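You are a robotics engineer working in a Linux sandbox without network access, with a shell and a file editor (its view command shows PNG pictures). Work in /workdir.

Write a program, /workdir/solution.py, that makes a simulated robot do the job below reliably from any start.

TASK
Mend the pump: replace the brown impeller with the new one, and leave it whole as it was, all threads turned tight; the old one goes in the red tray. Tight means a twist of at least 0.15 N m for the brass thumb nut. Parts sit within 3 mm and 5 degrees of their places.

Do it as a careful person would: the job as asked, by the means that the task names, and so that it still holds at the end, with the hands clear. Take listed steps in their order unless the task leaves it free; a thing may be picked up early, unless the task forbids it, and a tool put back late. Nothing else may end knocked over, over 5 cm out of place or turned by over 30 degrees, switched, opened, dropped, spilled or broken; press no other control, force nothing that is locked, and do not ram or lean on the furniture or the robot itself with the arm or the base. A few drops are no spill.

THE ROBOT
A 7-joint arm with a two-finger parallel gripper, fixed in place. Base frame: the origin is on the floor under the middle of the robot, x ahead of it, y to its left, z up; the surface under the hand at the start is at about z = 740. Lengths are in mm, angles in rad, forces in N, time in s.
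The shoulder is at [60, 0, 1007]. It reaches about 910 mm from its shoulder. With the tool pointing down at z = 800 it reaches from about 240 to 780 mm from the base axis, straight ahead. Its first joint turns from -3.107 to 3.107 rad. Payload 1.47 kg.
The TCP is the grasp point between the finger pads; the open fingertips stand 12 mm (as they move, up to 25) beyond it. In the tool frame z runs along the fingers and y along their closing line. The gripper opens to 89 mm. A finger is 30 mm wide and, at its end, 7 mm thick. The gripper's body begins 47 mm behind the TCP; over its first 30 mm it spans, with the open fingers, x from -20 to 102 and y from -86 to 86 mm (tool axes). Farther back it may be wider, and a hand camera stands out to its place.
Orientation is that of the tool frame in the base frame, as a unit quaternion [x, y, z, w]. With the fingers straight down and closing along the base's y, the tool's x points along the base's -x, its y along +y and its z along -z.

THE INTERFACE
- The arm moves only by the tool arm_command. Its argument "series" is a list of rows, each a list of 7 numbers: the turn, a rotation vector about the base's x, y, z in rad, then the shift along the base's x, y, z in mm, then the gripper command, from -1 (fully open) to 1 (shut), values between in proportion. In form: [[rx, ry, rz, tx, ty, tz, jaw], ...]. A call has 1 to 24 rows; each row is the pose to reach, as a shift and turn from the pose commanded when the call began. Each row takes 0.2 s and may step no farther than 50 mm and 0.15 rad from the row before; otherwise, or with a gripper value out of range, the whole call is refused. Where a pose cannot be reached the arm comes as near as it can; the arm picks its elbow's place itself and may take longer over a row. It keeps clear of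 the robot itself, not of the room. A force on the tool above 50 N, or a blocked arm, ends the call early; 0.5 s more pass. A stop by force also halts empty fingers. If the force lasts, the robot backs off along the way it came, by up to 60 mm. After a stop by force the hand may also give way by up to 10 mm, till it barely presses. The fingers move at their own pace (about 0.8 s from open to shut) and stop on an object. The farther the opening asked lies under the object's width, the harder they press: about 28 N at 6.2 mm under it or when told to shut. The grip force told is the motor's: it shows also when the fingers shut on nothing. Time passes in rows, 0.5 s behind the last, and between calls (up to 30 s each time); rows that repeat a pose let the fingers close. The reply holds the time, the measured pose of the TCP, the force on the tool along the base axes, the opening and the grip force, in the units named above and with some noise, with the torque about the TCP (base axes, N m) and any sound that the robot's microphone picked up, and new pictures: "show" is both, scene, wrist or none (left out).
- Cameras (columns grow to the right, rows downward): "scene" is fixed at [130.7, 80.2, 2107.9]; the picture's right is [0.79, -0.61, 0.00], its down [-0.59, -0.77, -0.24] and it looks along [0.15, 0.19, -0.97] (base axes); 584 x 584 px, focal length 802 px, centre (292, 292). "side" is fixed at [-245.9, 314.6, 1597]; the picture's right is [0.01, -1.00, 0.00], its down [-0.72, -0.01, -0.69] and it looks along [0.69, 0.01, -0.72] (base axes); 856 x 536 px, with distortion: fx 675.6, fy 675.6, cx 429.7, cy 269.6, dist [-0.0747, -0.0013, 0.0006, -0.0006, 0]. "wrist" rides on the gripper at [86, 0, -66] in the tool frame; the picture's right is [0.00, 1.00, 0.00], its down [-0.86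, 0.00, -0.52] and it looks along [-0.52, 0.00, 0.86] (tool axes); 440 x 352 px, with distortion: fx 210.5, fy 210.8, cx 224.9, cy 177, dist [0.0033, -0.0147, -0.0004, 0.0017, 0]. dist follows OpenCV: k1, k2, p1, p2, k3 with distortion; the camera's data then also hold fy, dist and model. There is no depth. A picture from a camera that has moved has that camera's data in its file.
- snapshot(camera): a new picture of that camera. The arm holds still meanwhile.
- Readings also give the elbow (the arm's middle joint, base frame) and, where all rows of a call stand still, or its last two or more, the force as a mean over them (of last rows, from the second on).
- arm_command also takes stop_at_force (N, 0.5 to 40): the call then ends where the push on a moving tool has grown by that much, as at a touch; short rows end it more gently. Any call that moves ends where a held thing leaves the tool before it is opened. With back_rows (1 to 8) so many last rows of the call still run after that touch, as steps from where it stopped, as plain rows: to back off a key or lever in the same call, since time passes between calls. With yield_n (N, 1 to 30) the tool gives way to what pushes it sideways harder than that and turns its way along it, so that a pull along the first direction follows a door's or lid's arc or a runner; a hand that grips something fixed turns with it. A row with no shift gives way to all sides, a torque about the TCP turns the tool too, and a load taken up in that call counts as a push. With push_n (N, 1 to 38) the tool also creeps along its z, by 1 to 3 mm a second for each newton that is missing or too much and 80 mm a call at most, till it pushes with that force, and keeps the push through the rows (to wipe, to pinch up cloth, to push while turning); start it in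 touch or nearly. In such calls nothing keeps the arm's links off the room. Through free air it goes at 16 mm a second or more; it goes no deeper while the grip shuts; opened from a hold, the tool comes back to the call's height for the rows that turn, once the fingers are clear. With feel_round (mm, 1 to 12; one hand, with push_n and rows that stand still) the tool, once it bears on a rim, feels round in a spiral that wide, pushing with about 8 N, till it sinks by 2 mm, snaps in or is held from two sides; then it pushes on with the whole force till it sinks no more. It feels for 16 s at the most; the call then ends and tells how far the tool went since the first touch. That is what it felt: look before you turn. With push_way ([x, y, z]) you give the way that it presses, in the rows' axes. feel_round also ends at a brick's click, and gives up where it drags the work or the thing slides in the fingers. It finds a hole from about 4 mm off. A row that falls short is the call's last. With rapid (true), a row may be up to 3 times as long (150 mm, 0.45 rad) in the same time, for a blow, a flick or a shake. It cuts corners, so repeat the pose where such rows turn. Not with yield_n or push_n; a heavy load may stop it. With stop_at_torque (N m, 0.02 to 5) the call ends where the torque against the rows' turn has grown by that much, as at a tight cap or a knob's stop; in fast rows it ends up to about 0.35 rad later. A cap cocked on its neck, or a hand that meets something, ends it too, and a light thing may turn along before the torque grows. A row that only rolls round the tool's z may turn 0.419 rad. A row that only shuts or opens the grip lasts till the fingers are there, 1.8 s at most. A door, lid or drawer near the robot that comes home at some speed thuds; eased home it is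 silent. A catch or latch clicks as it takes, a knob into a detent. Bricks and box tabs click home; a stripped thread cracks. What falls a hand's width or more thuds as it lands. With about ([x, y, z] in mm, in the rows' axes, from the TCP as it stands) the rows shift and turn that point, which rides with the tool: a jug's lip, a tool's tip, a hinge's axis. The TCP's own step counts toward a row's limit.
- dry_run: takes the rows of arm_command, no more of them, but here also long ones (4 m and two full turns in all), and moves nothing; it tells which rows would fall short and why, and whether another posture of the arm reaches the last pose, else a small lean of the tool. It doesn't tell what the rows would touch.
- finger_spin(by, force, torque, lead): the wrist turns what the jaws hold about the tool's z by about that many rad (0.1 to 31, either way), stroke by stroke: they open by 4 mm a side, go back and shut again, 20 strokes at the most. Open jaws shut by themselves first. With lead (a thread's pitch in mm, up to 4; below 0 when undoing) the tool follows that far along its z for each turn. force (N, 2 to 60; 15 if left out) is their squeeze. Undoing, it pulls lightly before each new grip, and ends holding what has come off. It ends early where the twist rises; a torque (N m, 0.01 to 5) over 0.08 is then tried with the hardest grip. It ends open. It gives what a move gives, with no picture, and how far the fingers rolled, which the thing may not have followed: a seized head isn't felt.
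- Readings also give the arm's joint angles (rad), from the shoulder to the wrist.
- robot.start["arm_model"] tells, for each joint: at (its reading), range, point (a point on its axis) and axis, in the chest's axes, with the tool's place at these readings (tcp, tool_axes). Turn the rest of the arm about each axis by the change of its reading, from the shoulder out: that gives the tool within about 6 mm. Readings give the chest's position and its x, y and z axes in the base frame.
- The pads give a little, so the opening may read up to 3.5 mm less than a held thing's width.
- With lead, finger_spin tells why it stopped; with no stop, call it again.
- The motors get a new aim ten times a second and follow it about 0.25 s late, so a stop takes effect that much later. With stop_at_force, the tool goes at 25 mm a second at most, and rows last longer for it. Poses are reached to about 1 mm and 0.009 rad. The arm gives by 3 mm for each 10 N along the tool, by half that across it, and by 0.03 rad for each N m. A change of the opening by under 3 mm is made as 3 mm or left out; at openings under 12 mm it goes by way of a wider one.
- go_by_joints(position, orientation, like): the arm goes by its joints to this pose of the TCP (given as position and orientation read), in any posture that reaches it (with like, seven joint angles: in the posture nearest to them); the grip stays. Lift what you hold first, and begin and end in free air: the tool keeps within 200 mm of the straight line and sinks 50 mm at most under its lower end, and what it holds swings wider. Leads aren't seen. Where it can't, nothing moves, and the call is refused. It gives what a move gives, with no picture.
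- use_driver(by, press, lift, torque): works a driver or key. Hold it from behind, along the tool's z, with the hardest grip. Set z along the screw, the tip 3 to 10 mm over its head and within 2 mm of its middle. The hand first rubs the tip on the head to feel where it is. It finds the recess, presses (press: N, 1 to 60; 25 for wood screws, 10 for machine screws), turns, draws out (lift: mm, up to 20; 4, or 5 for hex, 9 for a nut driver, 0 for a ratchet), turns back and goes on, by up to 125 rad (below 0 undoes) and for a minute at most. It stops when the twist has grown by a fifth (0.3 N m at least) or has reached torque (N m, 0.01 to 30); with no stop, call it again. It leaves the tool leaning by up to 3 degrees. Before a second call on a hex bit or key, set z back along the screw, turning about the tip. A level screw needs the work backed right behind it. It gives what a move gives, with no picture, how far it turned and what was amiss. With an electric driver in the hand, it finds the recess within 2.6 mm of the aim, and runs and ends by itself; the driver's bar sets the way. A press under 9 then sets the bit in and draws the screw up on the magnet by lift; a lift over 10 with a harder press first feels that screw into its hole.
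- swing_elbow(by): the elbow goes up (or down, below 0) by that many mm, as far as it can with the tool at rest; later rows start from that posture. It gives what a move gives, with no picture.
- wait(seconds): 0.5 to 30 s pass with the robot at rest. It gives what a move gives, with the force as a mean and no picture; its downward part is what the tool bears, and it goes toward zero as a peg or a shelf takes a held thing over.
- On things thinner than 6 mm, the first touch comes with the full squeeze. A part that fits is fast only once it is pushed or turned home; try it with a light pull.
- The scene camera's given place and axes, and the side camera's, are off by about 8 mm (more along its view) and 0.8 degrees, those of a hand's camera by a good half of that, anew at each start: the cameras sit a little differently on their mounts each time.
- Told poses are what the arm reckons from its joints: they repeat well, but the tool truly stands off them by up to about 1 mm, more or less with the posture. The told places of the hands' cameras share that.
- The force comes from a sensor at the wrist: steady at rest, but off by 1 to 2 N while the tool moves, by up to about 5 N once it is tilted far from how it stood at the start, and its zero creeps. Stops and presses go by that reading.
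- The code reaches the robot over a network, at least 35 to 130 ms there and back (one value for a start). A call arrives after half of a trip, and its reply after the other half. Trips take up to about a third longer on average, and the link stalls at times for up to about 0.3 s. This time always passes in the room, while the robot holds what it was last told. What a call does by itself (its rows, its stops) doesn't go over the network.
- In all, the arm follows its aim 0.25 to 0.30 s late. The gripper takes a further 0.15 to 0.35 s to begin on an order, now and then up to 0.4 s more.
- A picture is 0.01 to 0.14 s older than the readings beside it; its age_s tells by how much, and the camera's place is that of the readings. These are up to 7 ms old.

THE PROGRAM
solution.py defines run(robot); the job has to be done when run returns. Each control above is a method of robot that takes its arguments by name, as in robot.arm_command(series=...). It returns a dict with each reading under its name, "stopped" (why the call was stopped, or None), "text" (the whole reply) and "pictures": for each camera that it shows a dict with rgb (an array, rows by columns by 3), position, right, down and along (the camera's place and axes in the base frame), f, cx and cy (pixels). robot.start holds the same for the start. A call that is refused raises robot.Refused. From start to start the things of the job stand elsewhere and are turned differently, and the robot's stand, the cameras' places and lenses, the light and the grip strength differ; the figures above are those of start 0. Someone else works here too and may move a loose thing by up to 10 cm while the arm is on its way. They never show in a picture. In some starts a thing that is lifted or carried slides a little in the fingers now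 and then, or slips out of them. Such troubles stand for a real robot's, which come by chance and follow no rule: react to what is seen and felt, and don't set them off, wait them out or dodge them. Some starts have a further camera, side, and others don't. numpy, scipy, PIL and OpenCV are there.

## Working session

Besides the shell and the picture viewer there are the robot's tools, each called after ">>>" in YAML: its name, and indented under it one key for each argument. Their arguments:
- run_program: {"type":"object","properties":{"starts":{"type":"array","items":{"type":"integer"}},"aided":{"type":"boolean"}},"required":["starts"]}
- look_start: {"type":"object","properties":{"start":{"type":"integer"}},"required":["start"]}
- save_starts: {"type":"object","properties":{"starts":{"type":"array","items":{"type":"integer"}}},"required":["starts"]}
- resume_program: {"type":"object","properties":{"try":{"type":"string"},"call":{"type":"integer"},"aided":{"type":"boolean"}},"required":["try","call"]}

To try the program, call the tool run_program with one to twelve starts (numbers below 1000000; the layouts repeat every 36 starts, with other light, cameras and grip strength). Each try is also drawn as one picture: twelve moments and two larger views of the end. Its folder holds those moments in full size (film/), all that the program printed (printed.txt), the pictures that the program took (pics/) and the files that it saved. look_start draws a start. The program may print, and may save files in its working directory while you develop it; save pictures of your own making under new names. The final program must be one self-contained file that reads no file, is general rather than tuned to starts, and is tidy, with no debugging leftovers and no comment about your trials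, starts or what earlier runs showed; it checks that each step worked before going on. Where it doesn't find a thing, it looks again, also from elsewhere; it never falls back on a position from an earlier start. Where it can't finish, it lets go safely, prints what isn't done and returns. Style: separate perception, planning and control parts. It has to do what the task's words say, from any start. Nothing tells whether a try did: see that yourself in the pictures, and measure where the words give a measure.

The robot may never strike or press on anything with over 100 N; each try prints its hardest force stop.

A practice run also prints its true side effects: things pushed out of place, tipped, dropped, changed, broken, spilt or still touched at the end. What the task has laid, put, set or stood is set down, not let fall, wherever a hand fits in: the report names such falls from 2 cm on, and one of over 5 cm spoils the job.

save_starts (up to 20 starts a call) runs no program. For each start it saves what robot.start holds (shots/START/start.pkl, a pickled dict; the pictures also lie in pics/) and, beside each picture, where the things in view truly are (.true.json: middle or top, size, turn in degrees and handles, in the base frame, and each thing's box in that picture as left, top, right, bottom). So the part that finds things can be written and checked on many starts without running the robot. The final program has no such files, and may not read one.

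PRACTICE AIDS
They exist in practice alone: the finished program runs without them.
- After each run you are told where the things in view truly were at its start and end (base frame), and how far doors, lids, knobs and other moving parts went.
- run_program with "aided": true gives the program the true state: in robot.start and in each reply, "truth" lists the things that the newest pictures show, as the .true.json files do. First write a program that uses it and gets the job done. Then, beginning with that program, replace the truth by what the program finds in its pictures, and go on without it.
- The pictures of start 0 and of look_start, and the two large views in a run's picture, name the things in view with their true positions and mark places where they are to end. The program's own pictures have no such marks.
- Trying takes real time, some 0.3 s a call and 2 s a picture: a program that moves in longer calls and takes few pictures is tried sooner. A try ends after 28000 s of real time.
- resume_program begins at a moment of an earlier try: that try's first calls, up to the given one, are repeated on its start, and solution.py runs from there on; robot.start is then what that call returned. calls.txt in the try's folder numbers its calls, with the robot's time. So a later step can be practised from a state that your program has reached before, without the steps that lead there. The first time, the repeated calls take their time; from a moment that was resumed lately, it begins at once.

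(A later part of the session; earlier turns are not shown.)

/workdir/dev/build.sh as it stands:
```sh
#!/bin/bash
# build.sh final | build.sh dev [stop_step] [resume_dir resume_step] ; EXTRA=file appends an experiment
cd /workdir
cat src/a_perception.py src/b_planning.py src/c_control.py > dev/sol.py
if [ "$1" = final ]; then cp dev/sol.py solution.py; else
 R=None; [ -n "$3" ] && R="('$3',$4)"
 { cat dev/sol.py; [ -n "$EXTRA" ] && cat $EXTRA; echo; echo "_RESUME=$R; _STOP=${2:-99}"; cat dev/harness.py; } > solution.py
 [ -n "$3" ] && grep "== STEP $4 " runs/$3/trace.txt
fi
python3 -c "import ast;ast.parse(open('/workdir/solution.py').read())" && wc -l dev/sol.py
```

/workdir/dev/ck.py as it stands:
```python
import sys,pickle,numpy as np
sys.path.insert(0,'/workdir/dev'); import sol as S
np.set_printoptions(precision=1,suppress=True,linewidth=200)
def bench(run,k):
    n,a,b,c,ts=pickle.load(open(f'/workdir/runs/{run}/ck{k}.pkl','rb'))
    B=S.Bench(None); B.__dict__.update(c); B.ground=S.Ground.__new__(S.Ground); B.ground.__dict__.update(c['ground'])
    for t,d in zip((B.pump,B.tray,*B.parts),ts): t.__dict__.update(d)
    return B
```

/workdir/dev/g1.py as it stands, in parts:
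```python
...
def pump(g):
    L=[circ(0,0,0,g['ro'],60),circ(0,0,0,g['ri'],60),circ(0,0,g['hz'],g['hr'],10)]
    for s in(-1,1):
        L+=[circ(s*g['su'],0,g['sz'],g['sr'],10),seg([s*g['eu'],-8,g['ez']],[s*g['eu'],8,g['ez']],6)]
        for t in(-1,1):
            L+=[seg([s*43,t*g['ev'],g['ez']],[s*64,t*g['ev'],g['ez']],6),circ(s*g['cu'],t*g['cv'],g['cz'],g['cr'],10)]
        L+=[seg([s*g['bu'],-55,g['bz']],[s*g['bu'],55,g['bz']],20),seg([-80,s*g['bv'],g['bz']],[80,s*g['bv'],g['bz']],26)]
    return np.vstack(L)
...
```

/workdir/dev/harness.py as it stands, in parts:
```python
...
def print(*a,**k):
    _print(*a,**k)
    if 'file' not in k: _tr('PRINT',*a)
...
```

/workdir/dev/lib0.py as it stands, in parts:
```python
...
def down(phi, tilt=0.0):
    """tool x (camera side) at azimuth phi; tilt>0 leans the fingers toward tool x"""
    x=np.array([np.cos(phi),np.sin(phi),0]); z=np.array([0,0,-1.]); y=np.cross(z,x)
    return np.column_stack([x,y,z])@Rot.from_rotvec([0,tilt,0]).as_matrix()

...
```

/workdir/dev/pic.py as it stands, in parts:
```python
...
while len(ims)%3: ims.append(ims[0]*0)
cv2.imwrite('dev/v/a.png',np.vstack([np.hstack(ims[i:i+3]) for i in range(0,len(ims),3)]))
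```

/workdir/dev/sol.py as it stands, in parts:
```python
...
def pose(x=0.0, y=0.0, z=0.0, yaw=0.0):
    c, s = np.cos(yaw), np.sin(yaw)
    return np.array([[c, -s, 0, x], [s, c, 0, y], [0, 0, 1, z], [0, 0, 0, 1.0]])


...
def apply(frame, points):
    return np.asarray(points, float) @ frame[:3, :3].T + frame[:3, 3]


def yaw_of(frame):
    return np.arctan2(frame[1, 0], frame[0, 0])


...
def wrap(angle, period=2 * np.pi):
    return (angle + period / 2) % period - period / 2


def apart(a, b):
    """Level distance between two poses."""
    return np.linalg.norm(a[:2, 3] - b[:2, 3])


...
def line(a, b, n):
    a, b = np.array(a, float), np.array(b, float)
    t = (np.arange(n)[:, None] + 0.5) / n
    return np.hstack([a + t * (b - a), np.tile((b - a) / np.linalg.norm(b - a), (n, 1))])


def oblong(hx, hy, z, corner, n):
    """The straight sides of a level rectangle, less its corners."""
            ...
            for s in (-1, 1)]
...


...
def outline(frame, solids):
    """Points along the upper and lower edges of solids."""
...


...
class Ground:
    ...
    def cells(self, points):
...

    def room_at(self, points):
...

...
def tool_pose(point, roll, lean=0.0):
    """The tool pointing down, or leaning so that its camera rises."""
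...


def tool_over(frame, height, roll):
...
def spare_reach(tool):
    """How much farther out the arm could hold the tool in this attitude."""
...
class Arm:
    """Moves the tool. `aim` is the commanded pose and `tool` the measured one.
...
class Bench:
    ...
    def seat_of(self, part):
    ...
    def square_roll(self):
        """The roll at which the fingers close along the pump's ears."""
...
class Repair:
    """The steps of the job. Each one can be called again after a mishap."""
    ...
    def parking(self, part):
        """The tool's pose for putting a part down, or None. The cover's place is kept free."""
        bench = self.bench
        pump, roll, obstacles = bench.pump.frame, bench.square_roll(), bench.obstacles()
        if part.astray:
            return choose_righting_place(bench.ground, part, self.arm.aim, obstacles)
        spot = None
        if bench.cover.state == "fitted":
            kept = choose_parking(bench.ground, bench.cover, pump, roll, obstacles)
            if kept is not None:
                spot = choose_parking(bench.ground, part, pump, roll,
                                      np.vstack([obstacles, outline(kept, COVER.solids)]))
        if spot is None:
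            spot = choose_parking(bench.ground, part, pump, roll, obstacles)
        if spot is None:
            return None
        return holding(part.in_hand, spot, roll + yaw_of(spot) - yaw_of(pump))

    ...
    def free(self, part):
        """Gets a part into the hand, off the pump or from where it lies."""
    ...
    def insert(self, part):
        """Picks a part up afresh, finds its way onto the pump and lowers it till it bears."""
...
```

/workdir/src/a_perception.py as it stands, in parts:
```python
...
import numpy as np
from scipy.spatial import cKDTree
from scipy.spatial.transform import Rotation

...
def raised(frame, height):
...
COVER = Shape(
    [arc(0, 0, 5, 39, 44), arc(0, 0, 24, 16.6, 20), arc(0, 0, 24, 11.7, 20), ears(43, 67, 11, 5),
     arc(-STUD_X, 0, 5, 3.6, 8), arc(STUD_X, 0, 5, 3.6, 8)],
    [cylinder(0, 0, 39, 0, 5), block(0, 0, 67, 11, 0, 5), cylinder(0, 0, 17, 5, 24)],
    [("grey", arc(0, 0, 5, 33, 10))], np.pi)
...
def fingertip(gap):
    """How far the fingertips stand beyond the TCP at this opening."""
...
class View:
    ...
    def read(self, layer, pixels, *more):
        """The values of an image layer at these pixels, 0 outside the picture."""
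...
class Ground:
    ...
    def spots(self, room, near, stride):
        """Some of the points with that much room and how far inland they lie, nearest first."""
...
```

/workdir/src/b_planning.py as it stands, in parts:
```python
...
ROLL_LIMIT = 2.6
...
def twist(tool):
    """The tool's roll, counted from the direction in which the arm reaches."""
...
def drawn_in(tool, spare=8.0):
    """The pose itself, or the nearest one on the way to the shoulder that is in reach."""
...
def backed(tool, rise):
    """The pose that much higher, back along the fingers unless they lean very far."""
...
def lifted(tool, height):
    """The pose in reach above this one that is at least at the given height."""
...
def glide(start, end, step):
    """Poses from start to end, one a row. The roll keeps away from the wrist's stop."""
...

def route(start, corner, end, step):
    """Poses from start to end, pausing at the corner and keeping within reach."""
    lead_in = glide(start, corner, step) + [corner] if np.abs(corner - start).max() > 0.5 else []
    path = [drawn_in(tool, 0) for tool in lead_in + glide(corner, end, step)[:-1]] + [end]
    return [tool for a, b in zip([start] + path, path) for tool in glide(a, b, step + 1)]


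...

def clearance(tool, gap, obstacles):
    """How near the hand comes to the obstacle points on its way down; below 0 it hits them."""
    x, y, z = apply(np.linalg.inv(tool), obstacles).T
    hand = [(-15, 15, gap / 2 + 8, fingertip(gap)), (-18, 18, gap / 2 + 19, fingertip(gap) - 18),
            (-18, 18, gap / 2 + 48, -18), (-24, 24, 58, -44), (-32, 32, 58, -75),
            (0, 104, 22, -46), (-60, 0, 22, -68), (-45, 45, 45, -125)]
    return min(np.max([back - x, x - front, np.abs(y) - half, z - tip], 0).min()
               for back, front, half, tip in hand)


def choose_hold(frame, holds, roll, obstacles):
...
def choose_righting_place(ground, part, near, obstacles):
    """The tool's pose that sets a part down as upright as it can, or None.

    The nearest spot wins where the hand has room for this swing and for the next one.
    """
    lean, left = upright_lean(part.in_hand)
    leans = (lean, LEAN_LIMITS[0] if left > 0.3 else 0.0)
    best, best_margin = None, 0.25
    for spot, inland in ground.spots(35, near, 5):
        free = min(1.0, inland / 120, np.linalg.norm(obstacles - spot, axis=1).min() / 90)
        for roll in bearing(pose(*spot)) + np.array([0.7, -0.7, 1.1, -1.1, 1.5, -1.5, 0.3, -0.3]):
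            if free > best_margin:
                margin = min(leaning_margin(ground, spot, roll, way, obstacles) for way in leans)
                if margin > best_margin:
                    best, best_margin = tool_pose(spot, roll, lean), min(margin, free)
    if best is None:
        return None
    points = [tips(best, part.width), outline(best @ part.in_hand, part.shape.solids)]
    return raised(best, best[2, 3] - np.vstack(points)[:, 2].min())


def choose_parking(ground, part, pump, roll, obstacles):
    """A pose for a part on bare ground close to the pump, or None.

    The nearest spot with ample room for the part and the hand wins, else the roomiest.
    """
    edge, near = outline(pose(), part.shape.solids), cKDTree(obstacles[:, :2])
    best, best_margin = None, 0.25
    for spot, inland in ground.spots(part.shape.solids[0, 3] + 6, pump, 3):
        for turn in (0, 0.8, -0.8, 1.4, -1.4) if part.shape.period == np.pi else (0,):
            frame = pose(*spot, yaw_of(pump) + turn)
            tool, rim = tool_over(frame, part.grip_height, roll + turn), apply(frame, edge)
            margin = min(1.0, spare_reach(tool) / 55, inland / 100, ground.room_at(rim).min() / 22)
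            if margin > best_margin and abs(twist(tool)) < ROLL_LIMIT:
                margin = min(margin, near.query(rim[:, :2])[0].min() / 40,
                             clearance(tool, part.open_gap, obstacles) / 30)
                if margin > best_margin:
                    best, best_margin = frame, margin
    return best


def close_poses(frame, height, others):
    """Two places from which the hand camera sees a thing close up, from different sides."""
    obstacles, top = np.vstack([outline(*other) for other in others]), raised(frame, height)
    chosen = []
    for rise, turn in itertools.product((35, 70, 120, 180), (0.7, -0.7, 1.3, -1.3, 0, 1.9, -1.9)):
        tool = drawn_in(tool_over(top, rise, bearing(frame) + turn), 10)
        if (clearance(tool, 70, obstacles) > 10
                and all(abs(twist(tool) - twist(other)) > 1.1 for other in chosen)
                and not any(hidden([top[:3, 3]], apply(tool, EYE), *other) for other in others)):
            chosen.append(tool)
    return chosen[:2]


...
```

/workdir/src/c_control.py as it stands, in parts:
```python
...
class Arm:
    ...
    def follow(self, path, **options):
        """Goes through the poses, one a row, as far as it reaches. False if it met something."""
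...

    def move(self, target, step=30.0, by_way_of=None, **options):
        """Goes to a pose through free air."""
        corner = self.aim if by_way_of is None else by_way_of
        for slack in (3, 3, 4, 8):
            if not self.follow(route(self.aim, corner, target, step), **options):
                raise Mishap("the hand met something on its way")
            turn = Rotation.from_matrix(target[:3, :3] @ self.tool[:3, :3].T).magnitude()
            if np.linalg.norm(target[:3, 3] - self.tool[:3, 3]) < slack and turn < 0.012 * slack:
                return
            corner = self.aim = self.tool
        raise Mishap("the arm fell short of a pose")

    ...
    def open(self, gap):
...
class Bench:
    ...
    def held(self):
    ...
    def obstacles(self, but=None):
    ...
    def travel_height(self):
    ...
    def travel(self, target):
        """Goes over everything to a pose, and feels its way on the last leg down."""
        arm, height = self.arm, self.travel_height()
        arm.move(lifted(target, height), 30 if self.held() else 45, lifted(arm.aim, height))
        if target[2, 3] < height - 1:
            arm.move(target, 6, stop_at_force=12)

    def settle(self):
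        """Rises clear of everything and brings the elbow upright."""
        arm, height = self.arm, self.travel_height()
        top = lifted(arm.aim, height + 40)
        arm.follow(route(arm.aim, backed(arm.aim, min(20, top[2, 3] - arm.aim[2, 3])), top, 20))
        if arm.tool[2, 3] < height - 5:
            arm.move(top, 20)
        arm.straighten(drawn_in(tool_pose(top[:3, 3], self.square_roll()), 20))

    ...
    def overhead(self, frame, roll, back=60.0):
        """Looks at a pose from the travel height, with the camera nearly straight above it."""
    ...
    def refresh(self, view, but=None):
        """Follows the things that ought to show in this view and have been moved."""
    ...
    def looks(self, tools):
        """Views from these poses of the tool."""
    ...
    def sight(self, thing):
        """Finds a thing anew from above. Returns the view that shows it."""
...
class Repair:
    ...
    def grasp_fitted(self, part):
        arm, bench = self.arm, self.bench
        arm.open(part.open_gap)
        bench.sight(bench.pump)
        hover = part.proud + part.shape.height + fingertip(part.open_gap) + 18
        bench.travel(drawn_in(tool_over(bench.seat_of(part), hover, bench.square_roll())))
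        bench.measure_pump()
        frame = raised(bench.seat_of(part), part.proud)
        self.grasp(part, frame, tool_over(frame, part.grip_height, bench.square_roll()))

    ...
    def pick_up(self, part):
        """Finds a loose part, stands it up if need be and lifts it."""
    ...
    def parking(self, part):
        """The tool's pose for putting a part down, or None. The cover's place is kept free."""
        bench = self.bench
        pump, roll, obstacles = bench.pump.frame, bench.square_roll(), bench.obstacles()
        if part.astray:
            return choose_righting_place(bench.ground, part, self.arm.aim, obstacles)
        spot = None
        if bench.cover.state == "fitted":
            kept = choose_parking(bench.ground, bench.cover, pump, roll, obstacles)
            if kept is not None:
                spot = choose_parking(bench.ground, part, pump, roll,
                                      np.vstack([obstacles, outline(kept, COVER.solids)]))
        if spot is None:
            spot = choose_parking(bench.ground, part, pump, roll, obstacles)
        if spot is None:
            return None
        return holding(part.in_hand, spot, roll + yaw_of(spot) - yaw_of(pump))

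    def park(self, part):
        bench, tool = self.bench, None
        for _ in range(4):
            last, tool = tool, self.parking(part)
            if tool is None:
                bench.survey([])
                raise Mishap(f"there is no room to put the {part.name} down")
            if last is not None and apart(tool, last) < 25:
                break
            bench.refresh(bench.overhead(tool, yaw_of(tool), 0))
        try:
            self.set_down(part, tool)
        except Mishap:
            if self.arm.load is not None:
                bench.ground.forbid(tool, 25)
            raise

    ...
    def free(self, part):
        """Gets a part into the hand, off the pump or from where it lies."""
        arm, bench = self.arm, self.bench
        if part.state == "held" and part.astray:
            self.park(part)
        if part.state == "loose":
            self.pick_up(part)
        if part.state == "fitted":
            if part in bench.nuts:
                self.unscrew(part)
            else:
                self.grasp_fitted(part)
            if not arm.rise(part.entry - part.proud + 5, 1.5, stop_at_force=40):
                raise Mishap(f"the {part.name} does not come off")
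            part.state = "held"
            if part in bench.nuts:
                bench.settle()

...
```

```bash
cd /workdir; cp -r src src_035; cat > dev/pk.py <<'E'
# pk.py runs... : where the parts would be parked, drawn in the pump's frame
import sys; sys.path.insert(0,'dev')
from ck import *
import cv2,time
ims=[]
for run in sys.argv[1:]:
    B=bench(run,2); B.bumps=np.zeros((0,3))
    for t in (B.pump,B.tray,*B.parts): t.__dict__.setdefault('blanks',[]); t.__dict__.setdefault('astray',False)
    R=S.Repair.__new__(S.Repair); R.bench=B; R.arm=B.arm=S.Arm.__new__(S.Arm)
    P=B.pump.frame; inv=np.linalg.inv(P); k=0.42
    gx,gy=np.meshgrid(np.arange(-380,620,1/k),np.arange(260,-260,-1/k)); pts=S.apply(P,np.stack([gx.ravel(),gy.ravel(),0*gx.ravel()],1))
    room=B.ground.room_at(pts).reshape(gx.shape); inl=B.ground.inland[B.ground.cells(pts)].reshape(gx.shape)
    im=np.dstack([np.where(room>0,130+np.clip(room*2,0,100),40)]*3).astype(np.uint8); im[(np.abs(inl-100)<2)|(np.abs(inl)<2)]=(255,0,0)
    sp=np.array([S.spare_reach(S.tool_pose(p+(0,0,30),0)) for p in pts[::7]]); 
    def px(q): q=S.apply(inv,q); return np.rint(np.stack([(q[...,0]+380)*k,(260-q[...,1])*k],-1)).astype(int)
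    def dots(q,c):
        for a in px(q): cv2.circle(im,tuple(a.tolist()),0,c,-1)
    dots(pts[::7][np.abs(sp-15)<4],(0,255,255))
    out=[]; t0=time.time()
    for part,c in zip((B.strainer,*B.nuts,B.cover),((0,160,0),(0,0,255),(0,100,255),(255,0,255))):
        fr=B.seat_of(part); R.arm.aim=R.arm.tool=S.tool_over(fr,part.grip_height,B.square_roll())
        part.in_hand=np.linalg.inv(R.arm.tool)@fr; part.state='held'
        tool=R.parking(part); f=tool@part.in_hand
        part.state,part.frame='loose',S.pose(*f[:3,3],S.yaw_of(f)); q=S.apply(inv,f[:3,3])
        out.append(f"({q[0]:.0f},{q[1]:.0f}) d{S.apart(f,fr):.0f} in{B.ground.inland[B.ground.cells(f[None,:3,3])][0]:.0f} sp{S.spare_reach(tool):.0f} r{np.degrees(S.wrap(S.yaw_of(tool)-S.yaw_of(P))):.0f}")
        dots(S.outline(f,part.shape.solids),c); cv2.line(im,tuple(px(f[:3,3]).tolist()),tuple(px(S.apply(tool,(60,0,0))).tolist()),c)
    for t in (B.pump,B.tray,B.new): dots(S.outline(t.frame,t.shape.solids),(255,255,0))
    cv2.putText(im,run,(3,12),0,.4,(0,255,0)); ims.append(im)
    print(run[4:],' | '.join(out),f'{time.time()-t0:.0f}s')
while len(ims)%3: ims.append(ims[0]*0)
cv2.imwrite('dev/v/a.png',np.vstack([np.hstack(ims[i:i+3]) for i in range(0,len(ims),3)]))
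E
python3 dev/pk.py 035_start10{0,1,2,3,4,5,6,7,8,9} 034_start11 034_start17
```

```text
start100 (331,30) d332 in235 sp175 r90 | (311,-57) d261 in148 sp264 r90 | (351,112) d422 in226 sp91 r90 | (-258,-70) d267 in137 sp58 r10 4s
start101 (178,-65) d190 in143 sp223 r90 | (-237,-97) d309 in112 sp55 r90 | (407,-79) d470 in126 sp215 r90 | (337,9) d337 in213 sp146 r170 3s
start102 (175,-68) d188 in140 sp131 r90 | (438,-104) d396 in103 sp115 r90 | (518,-87) d580 in110 sp65 r90 | (337,-31) d338 in176 sp78 r170 4s
start103 (-240,-105) d262 in101 sp58 r90 | (334,-78) d289 in126 sp232 r90 | (413,-44) d471 in159 sp180 r90 | (336,83) d346 in224 sp73 r10 4s
start104 (354,-47) d357 in159 sp58 r90 | (470,-106) d427 in101 sp55 r90 | (379,-118) d451 in90 sp111 r90 | (-254,-97) d272 in115 sp60 r170 4s
start105 (325,-48) d329 in159 sp179 r90 | (345,34) d291 in231 sp95 r90 | (444,31) d501 in218 sp59 r90 | (-252,-26) d253 in182 sp58 r170 4s
start106 (331,-0) d331 in204 sp197 r90 | (309,-85) d267 in120 sp284 r90 | (344,82) d409 in210 sp114 r90 | (-252,-27) d253 in152 sp67 r170 4s
start107 (334,-52) d338 in154 sp113 r90 | (458,-69) d408 in137 sp68 r90 | (534,-112) d601 in95 sp55 r90 | (-252,-53) d257 in154 sp69 r170 4s
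start108 (178,-65) d190 in140 sp276 r90 | (308,-42) d256 in163 sp227 r90 | (-342,-88) d299 in115 sp80 r90 | (-252,-9) d252 in173 sp85 r170 4s
start109 (-238,-108) d261 in101 sp57 r90 | (317,-102) d280 in103 sp313 r90 | (365,-31) d422 in171 sp238 r90 | (337,88) d348 in245 sp123 r170 3s
start11 (189,-61) d199 in146 sp260 r90 | (-224,-86) d293 in120 sp56 r90 | (343,40) d401 in247 sp168 r90 | (342,-85) d352 in123 sp291 r170 3s
start17 (323,-38) d325 in168 sp125 r90 | (447,-31) d392 in174 sp71 r90 | (442,-105) d509 in101 sp138 r90 | (-257,-83) d270 in123 sp61 r170 4s
```

View /workdir/dev/v/a.png

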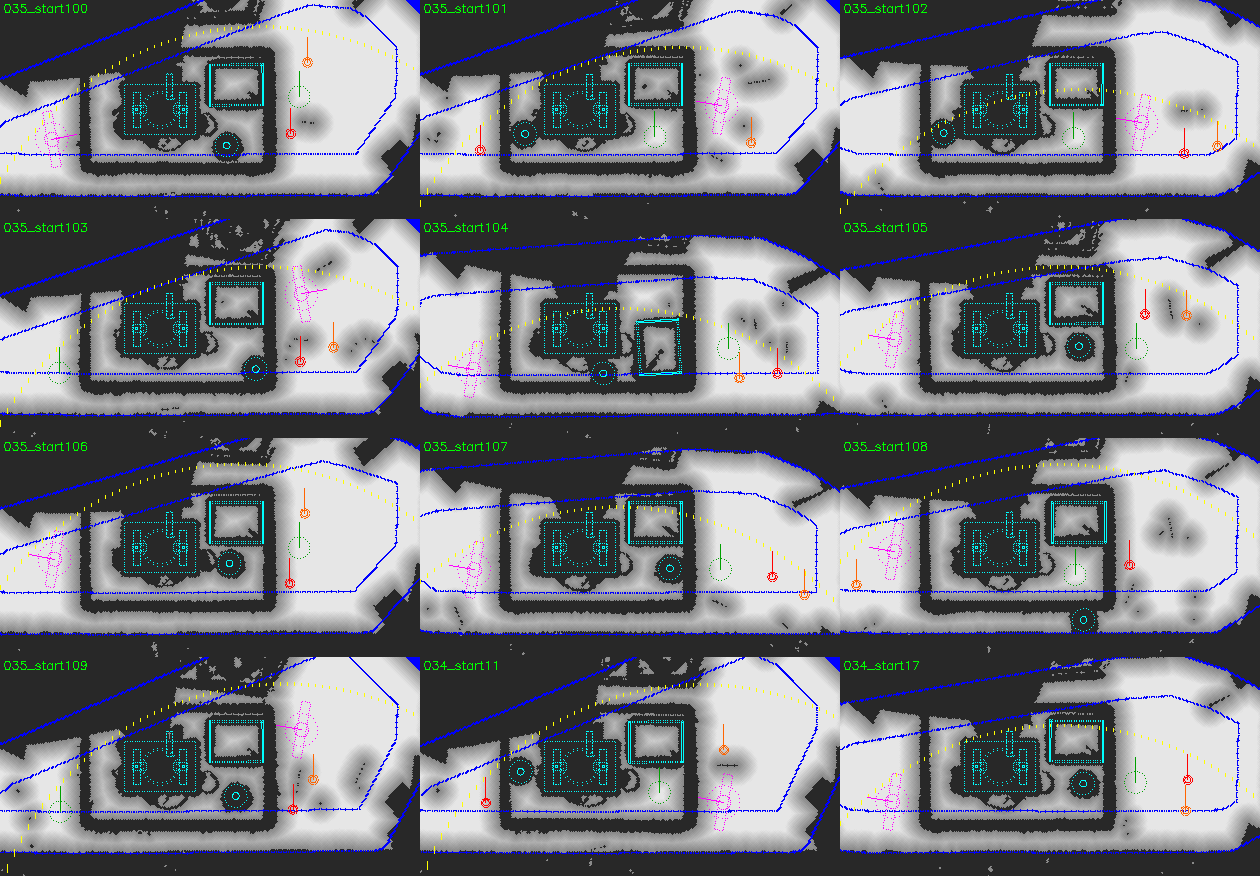

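```bash
cd /workdir; grep -c "out of reach" runs/035*/trace.txt | tr '\n' ' '; grep -n "by_way_of\|route(\|clearance(" src/*.py | cut -c1-140
python3 - <<'E'
import re
def sub(f,a,b,n=1):
    s=open(f).read(); assert s.count(a)==n,(a,s.count(a)); open(f,'w').write(s.replace(a,b))
P,C='src/b_planning.py','src/c_control.py'
sub(P,'''def route(start, corner, end, step):
    """Poses from start to end, pausing at the corner and keeping within reach."""
    lead_in = glide(start, corner, step) + [corner] if np.abs(corner - start).max() > 0.5 else []
    path = [drawn_in(tool, 0) for tool in lead_in + glide(corner, end, step)[:-1]] + [end]
    return [tool for a, b in zip([start] + path, path) for tool in glide(a, b, step + 1)]
''','''def route(start, corners, end, step):
    """Poses from start to end by way of the corners, keeping within reach."""
    def joined(stops, step):
        return [tool for a, b in zip([start] + stops, stops) for tool in glide(a, b, step)]

    path = joined([*corners, end], step)
    return joined([drawn_in(tool, 0) for tool in path[:-1]] + [end], step + 1)
''')
sub(P,'''def clearance(tool, gap, obstacles):
    """How near the hand comes to the obstacle points on its way down; below 0 it hits them."""
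''','''def clearance(tool, gap, obstacles, cargo=()):
    """How near the hand comes to the obstacle points on its way down; below 0 it hits them.

    The hand and its `cargo` are boxes, each told by its back, front, half width and tip.
    """
''')
sub(P,'''               for back, front, half, tip in hand)

''','''               for back, front, half, tip in (*hand, *cargo))


def arch(start, end, part, floor, obstacles):
    """Poses from above start to above end that carry a part no higher than need be."""
    x, y, z = outline(part.in_hand, part.shape.solids).T
    cargo = [(x.min(), x.max(), np.abs(y).max(), z.max())]
    heights = np.arange(floor, obstacles[:, 2].max() + 35, 10)[::-1] + max(z.max(), fingertip(0))

    def needed(tool):
        return next((high for high, low in zip(heights, heights[1:])
                     if clearance(lifted(tool, low), part.width, obstacles, cargo) < 18),
                    heights[-1])

    ends = [backed(tool, min(0, heights[-1] - tool[2, 3])) for tool in (start, end)]
    level = ends[:1] + glide(*ends, 10)
    need = maximum_filter1d([start[2, 3], *map(needed, level), end[2, 3]], 3)[1:-1]
    need = np.minimum(np.maximum.accumulate(need), np.maximum.accumulate(need[::-1])[::-1])
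    return [lifted(tool, height) for tool, height in zip(level, need)]

''')
sub('src/a_perception.py','from scipy.spatial import cKDTree\n','from scipy.ndimage import maximum_filter1d\nfrom scipy.spatial import cKDTree\n')
s=open(P).read()
a=s.index('def choose_parking'); b=s.index('def close_poses')
s=s[:a]+'''def choose_parking(ground, part, near, roll, obstacles):
    """A pose for a part on bare ground, or None. The tool has the pose's yaw plus `roll`.

    The nearest spot with ample room for the part and the hand wins, else the roomiest.
    """
    edge, walls = outline(pose(), part.shape.solids), cKDTree(obstacles[:, :2])
    best, best_margin = None, 0.4
    for spot, inland in ground.spots(part.shape.solids[0, 3] + 6, near, 2):
        for turn in (0, 0.4, -0.4, 0.8, -0.8, 1.4, -1.4):
            frame = pose(*spot, yaw_of(near) + turn)
            tool, rim = tool_over(frame, part.grip_height, roll + turn), apply(frame, edge)
            margin = min(1.0, spare_reach(tool) / 45, inland / 100, ground.room_at(rim).min() / 9)
            if margin > best_margin and abs(twist(tool)) < ROLL_LIMIT:
                margin = min(margin, walls.query(rim[:, :2])[0].min() / 25,
                             clearance(tool, part.open_gap, obstacles) / 16)
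                if margin > best_margin:
                    best, best_margin = frame, margin
    return best


'''+s[b:]
open(P,'w').write(s)
sub(C,'''    def move(self, target, step=30.0, by_way_of=None, **options):
        """Goes to a pose through free air."""
        corner = self.aim if by_way_of is None else by_way_of
        for slack in (3, 3, 4, 8):
            if not self.follow(route(self.aim, corner, target, step), **options):
''','''    def move(self, target, step=30.0, corners=(), **options):
        """Goes to a pose through free air, by way of the corners."""
        for slack in (3, 3, 4, 8):
            if not self.follow(route(self.aim, corners, target, step), **options):
''')
sub(C,'''            corner = self.aim = self.tool
''','''            misses = [np.linalg.norm((corner - self.tool)[:3, 3]) for corner in (*corners, target)]
            self.aim, corners = self.tool, corners[np.argmin(misses) + 1:]
''')
sub(C,'''        """Goes over everything to a pose, and feels its way on the last leg down."""
        arm, height = self.arm, self.travel_height()
        arm.move(lifted(target, height), 30 if self.held() else 45, lifted(arm.aim, height))
        if target[2, 3] < height - 1:
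            arm.move(target, 6, stop_at_force=12)
''','''        """Goes over everything to a pose, and feels its way on the last leg down.

        A part is carried slowly and low, so that it does not fall far if it slips.
        """
        arm, part, height = self.arm, self.held(), self.travel_height()
        if part is None:
            arm.move(lifted(target, height), 45, 2 * [lifted(arm.aim, height)])
        else:
            floor = self.pump.frame[2, 3] + 30
            *corners, end = arch(arm.aim, target, part, floor, self.obstacles())
            arm.move(end, 12, corners, stop_at_force=12)
        if target[2, 3] < arm.aim[2, 3] - 1:
            arm.move(target, 6, stop_at_force=12)
''')
sub(C,'''        arm.follow(route(arm.aim, backed(arm.aim, min(20, top[2, 3] - arm.aim[2, 3])), top, 20))
''','''        clear = backed(arm.aim, min(20, top[2, 3] - arm.aim[2, 3]))
        arm.follow(route(arm.aim, 2 * [clear], top, 20))
''')
E
```

```text
runs/035_start100/trace.txt:0 runs/035_start101/trace.txt:0 runs/035_start102/trace.txt:0 runs/035_start103/trace.txt:0 runs/035_start104/trace.txt:0 runs/035_start105/trace.txt:0 runs/035_start106/trace.txt:0 runs/035_start107/trace.txt:0 runs/035_start108/trace.txt:0 runs/035_start109/trace.txt:0 src/b_planning.py:90:def route(start, corner, end, step):
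src/b_planning.py:103:def clearance(tool, gap, obstacles):
src/b_planning.py:125:               key=lambda option: min(clearance(*option, obstacles), 12))
src/b_planning.py:159:        room = min(clearance(tool, gap, obstacles), spare_reach(backed(tool, 50)) - 9)
src/b_planning.py:180:        room = min(spare_reach(backed(start, 50)), *(clearance(end, 0, obstacles) for end in ends))
src/b_planning.py:196:               clearance(tool, 70, obstacles) / 40)
src/b_planning.py:234:                             clearance(tool, part.open_gap, obstacles) / 30)
src/b_planning.py:246:        if (clearance(tool, 70, obstacles) > 10
src/c_control.py:61:    def move(self, target, step=30.0, by_way_of=None, **options):
src/c_control.py:63:        corner = self.aim if by_way_of is None else by_way_of
src/c_control.py:65:            if not self.follow(route(self.aim, corner, target, step), **options):
src/c_control.py:289:        arm.follow(route(arm.aim, backed(arm.aim, min(20, top[2, 3] - arm.aim[2, 3])), top, 20))
src/c_control.py:568:        return not part.tipped and tilt_of(part.frame) < 0.07 and clearance(*hold, obstacles) > 2
src/c_control.py:580:            if clearance(tool, gap, obstacles) < 0.8:
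```

```bash
cd /workdir; cat > dev/ed.py <<'E'
def sub(f,a,b,n=1):
    s=open(f).read(); assert s.count(a)==n,(a,s.count(a)); open(f,'w').write(s.replace(a,b))
A,P,C='src/a_perception.py','src/b_planning.py','src/c_control.py'
E
python3 - <<'E'
exec(open('dev/ed.py').read())
sub(C,'''        spot = None
        if bench.cover.state == "fitted":
            kept = choose_parking(bench.ground, bench.cover, pump, roll, obstacles)
            if kept is not None:
                spot = choose_parking(bench.ground, part, pump, roll,
                                      np.vstack([obstacles, outline(kept, COVER.solids)]))
        if spot is None:
            spot = choose_parking(bench.ground, part, pump, roll, obstacles)
''','''        spot, here = None, pose(*self.arm.aim[:3, 3], yaw_of(pump))
        if bench.cover.state == "fitted":
            kept = choose_parking(bench.ground, bench.cover, pump, roll, obstacles)
            if kept is not None:
                spot = choose_parking(bench.ground, part, here, roll,
                                      np.vstack([obstacles, outline(kept, COVER.solids)]))
        if spot is None:
            spot = choose_parking(bench.ground, part, here, roll, obstacles)
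''')
sub(C,'''            bench.refresh(bench.overhead(tool, yaw_of(tool), 0))
''','''            bench.refresh(*bench.looks([raised(tool, 45)]))
''')
sub(C,'''        self.pick_up(part)
        bench.sight(bench.pump)
        bench.travel(self.seating_pose''','''        bench.sight(bench.pump)
        self.pick_up(part)
        bench.travel(self.seating_pose''')
sub(P,'inland / 120, np.linalg','inland / 160, np.linalg')
E
dev/build.sh dev; python3 dev/pk.py 035_start10{0,1,2,3,4,5,6,7,8,9} 034_start11 034_start17
```

```text
1836 dev/sol.py
start100 (311,-1) d311 in204 sp208 r136 | (175,51) d130 in222 sp158 r90 | (-133,-42) d88 in165 sp124 r170 | (-241,-48) d245 in159 sp56 r170 14s
start101 (147,-85) d170 in123 sp238 r170 | (181,51) d135 in212 sp109 r90 | (204,-51) d265 in157 sp212 r10 | (-240,-94) d258 in115 sp51 r10 12s
start102 (167,-42) d172 in165 sp105 r90 | (125,-96) d118 in112 sp155 r44 | (198,-96) d272 in112 sp159 r113 | (325,-3) d325 in204 sp52 r170 14s
start103 (-130,-85) d155 in123 sp118 r170 | (158,-28) d106 in179 sp183 r90 | (108,-96) d190 in112 sp238 r90 | (-243,-97) d262 in109 sp50 r170 12s
start104 (-130,-91) d158 in120 sp111 r170 | (297,-13) d241 in193 sp46 r90 | (297,-64) d359 in143 sp94 r90 | (-246,-88) d261 in123 sp57 r170 12s
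start105 (-130,-85) d155 in123 sp175 r170 | (108,-96) d109 in112 sp257 r90 | (-141,28) d90 in153 sp69 r170 | (-240,-3) d240 in165 sp47 r170 12s
start106 (311,19) d312 in224 sp182 r136 | (105,-98) d110 in109 sp303 r90 | (-135,-41) d89 in168 sp150 r170 | (-240,-5) d240 in133 sp57 r170 13s
start107 (135,-91) d163 in118 sp201 r10 | (176,56) d132 in171 sp50 r90 | (-144,9) d89 in193 sp60 r170 | (-243,-33) d246 in174 sp56 r170 13s
start108 (-133,76) d153 in112 sp75 r136 | (153,-28) d101 in176 sp241 r90 | (-147,-0) d91 in183 sp136 r44 | (-240,2) d240 in164 sp83 r170 13s
start109 (311,40) d314 in243 sp172 r170 | (122,-99) d119 in107 sp277 r44 | (-133,-42) d88 in165 sp90 r170 | (-240,-93) d258 in115 sp46 r170 12s
start11 (146,-92) d173 in115 sp278 r170 | (164,-30) d112 in176 sp224 r90 | (-108,-95) d109 in112 sp147 r90 | (-241,-92) d258 in115 sp47 r170 12s
start17 (311,7) d311 in213 sp84 r136 | (108,-96) d109 in112 sp208 r90 | (-141,-52) d100 in154 sp96 r170 | (-240,-66) d249 in140 sp57 r170 15s
```

View /workdir/dev/v/a.png

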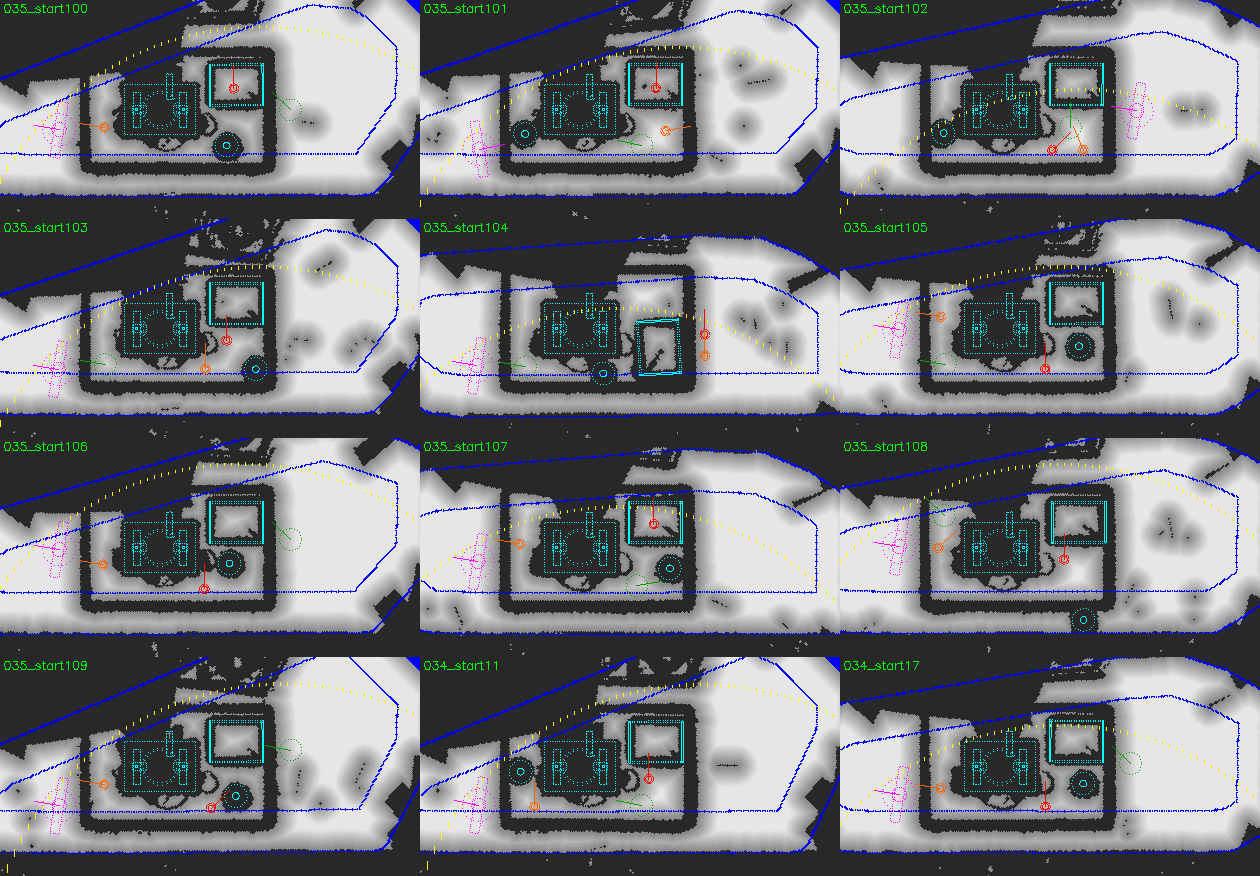

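```bash
cd /workdir; python3 - <<'E'
exec(open('dev/ed.py').read())
sub(C,'''        """The tool's pose for putting a part down, or None. The cover's place is kept free."""
        bench = self.bench
        pump, roll, obstacles = bench.pump.frame, bench.square_roll(), bench.obstacles()
''','''        """The tool's pose for putting a part down, or None.

        The red tray and a place for the cover are kept free.
        """
        bench = self.bench
        pump, roll = bench.pump.frame, bench.square_roll()
        obstacles = np.vstack([bench.obstacles(),
                               apply(bench.tray.frame, oblong(40, 17, 0, 0, 8)[:, :3])])
''')
sub(P,'''            margin = min(1.0, spare_reach(tool) / 45, inland / 100, ground.room_at(rim).min() / 9)
''','''            margin = min(1.0, spare_reach(tool) / 45, inland / 100,
                         ground.room_at(rim).min() / (6 + part.shape.radius / 5))
''')
E
dev/build.sh dev; python3 dev/pk.py 035_start10{0,1,4,7} 028_start25 028_start28
```

```text
1842 dev/sol.py
start100 (311,-1) d311 in204 sp208 r136 | (215,-51) d167 in154 sp263 r44 | (-130,-39) d84 in168 sp124 r170 | (-249,-56) d255 in151 sp55 r10 14s
start101 (147,-85) d170 in123 sp238 r170 | (207,-42) d156 in165 sp204 r67 | (221,-96) d293 in112 sp258 r136 | (-249,-97) d267 in112 sp47 r10 13s
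start104 (-130,-91) d158 in120 sp111 r170 | (294,-16) d239 in191 sp49 r90 | (297,-64) d359 in143 sp94 r90 | (-252,-88) d267 in123 sp54 r170 13s
start107 (135,-91) d163 in118 sp201 r10 | (-108,-101) d193 in107 sp177 r90 | (-144,9) d89 in193 sp60 r170 | (-249,-44) d253 in163 sp63 r170 14s
start25 (-130,-85) d155 in120 sp217 r170 | (113,-107) d122 in101 sp318 r44 | (-141,28) d90 in150 sp114 r170 | (-249,6) d249 in154 sp75 r170 13s
start28 (311,35) d313 in238 sp173 r170 | (209,-28) d156 in176 sp239 r90 | (-130,-46) d87 in163 sp127 r170 | (-249,-52) d254 in154 sp50 r170 13s
```

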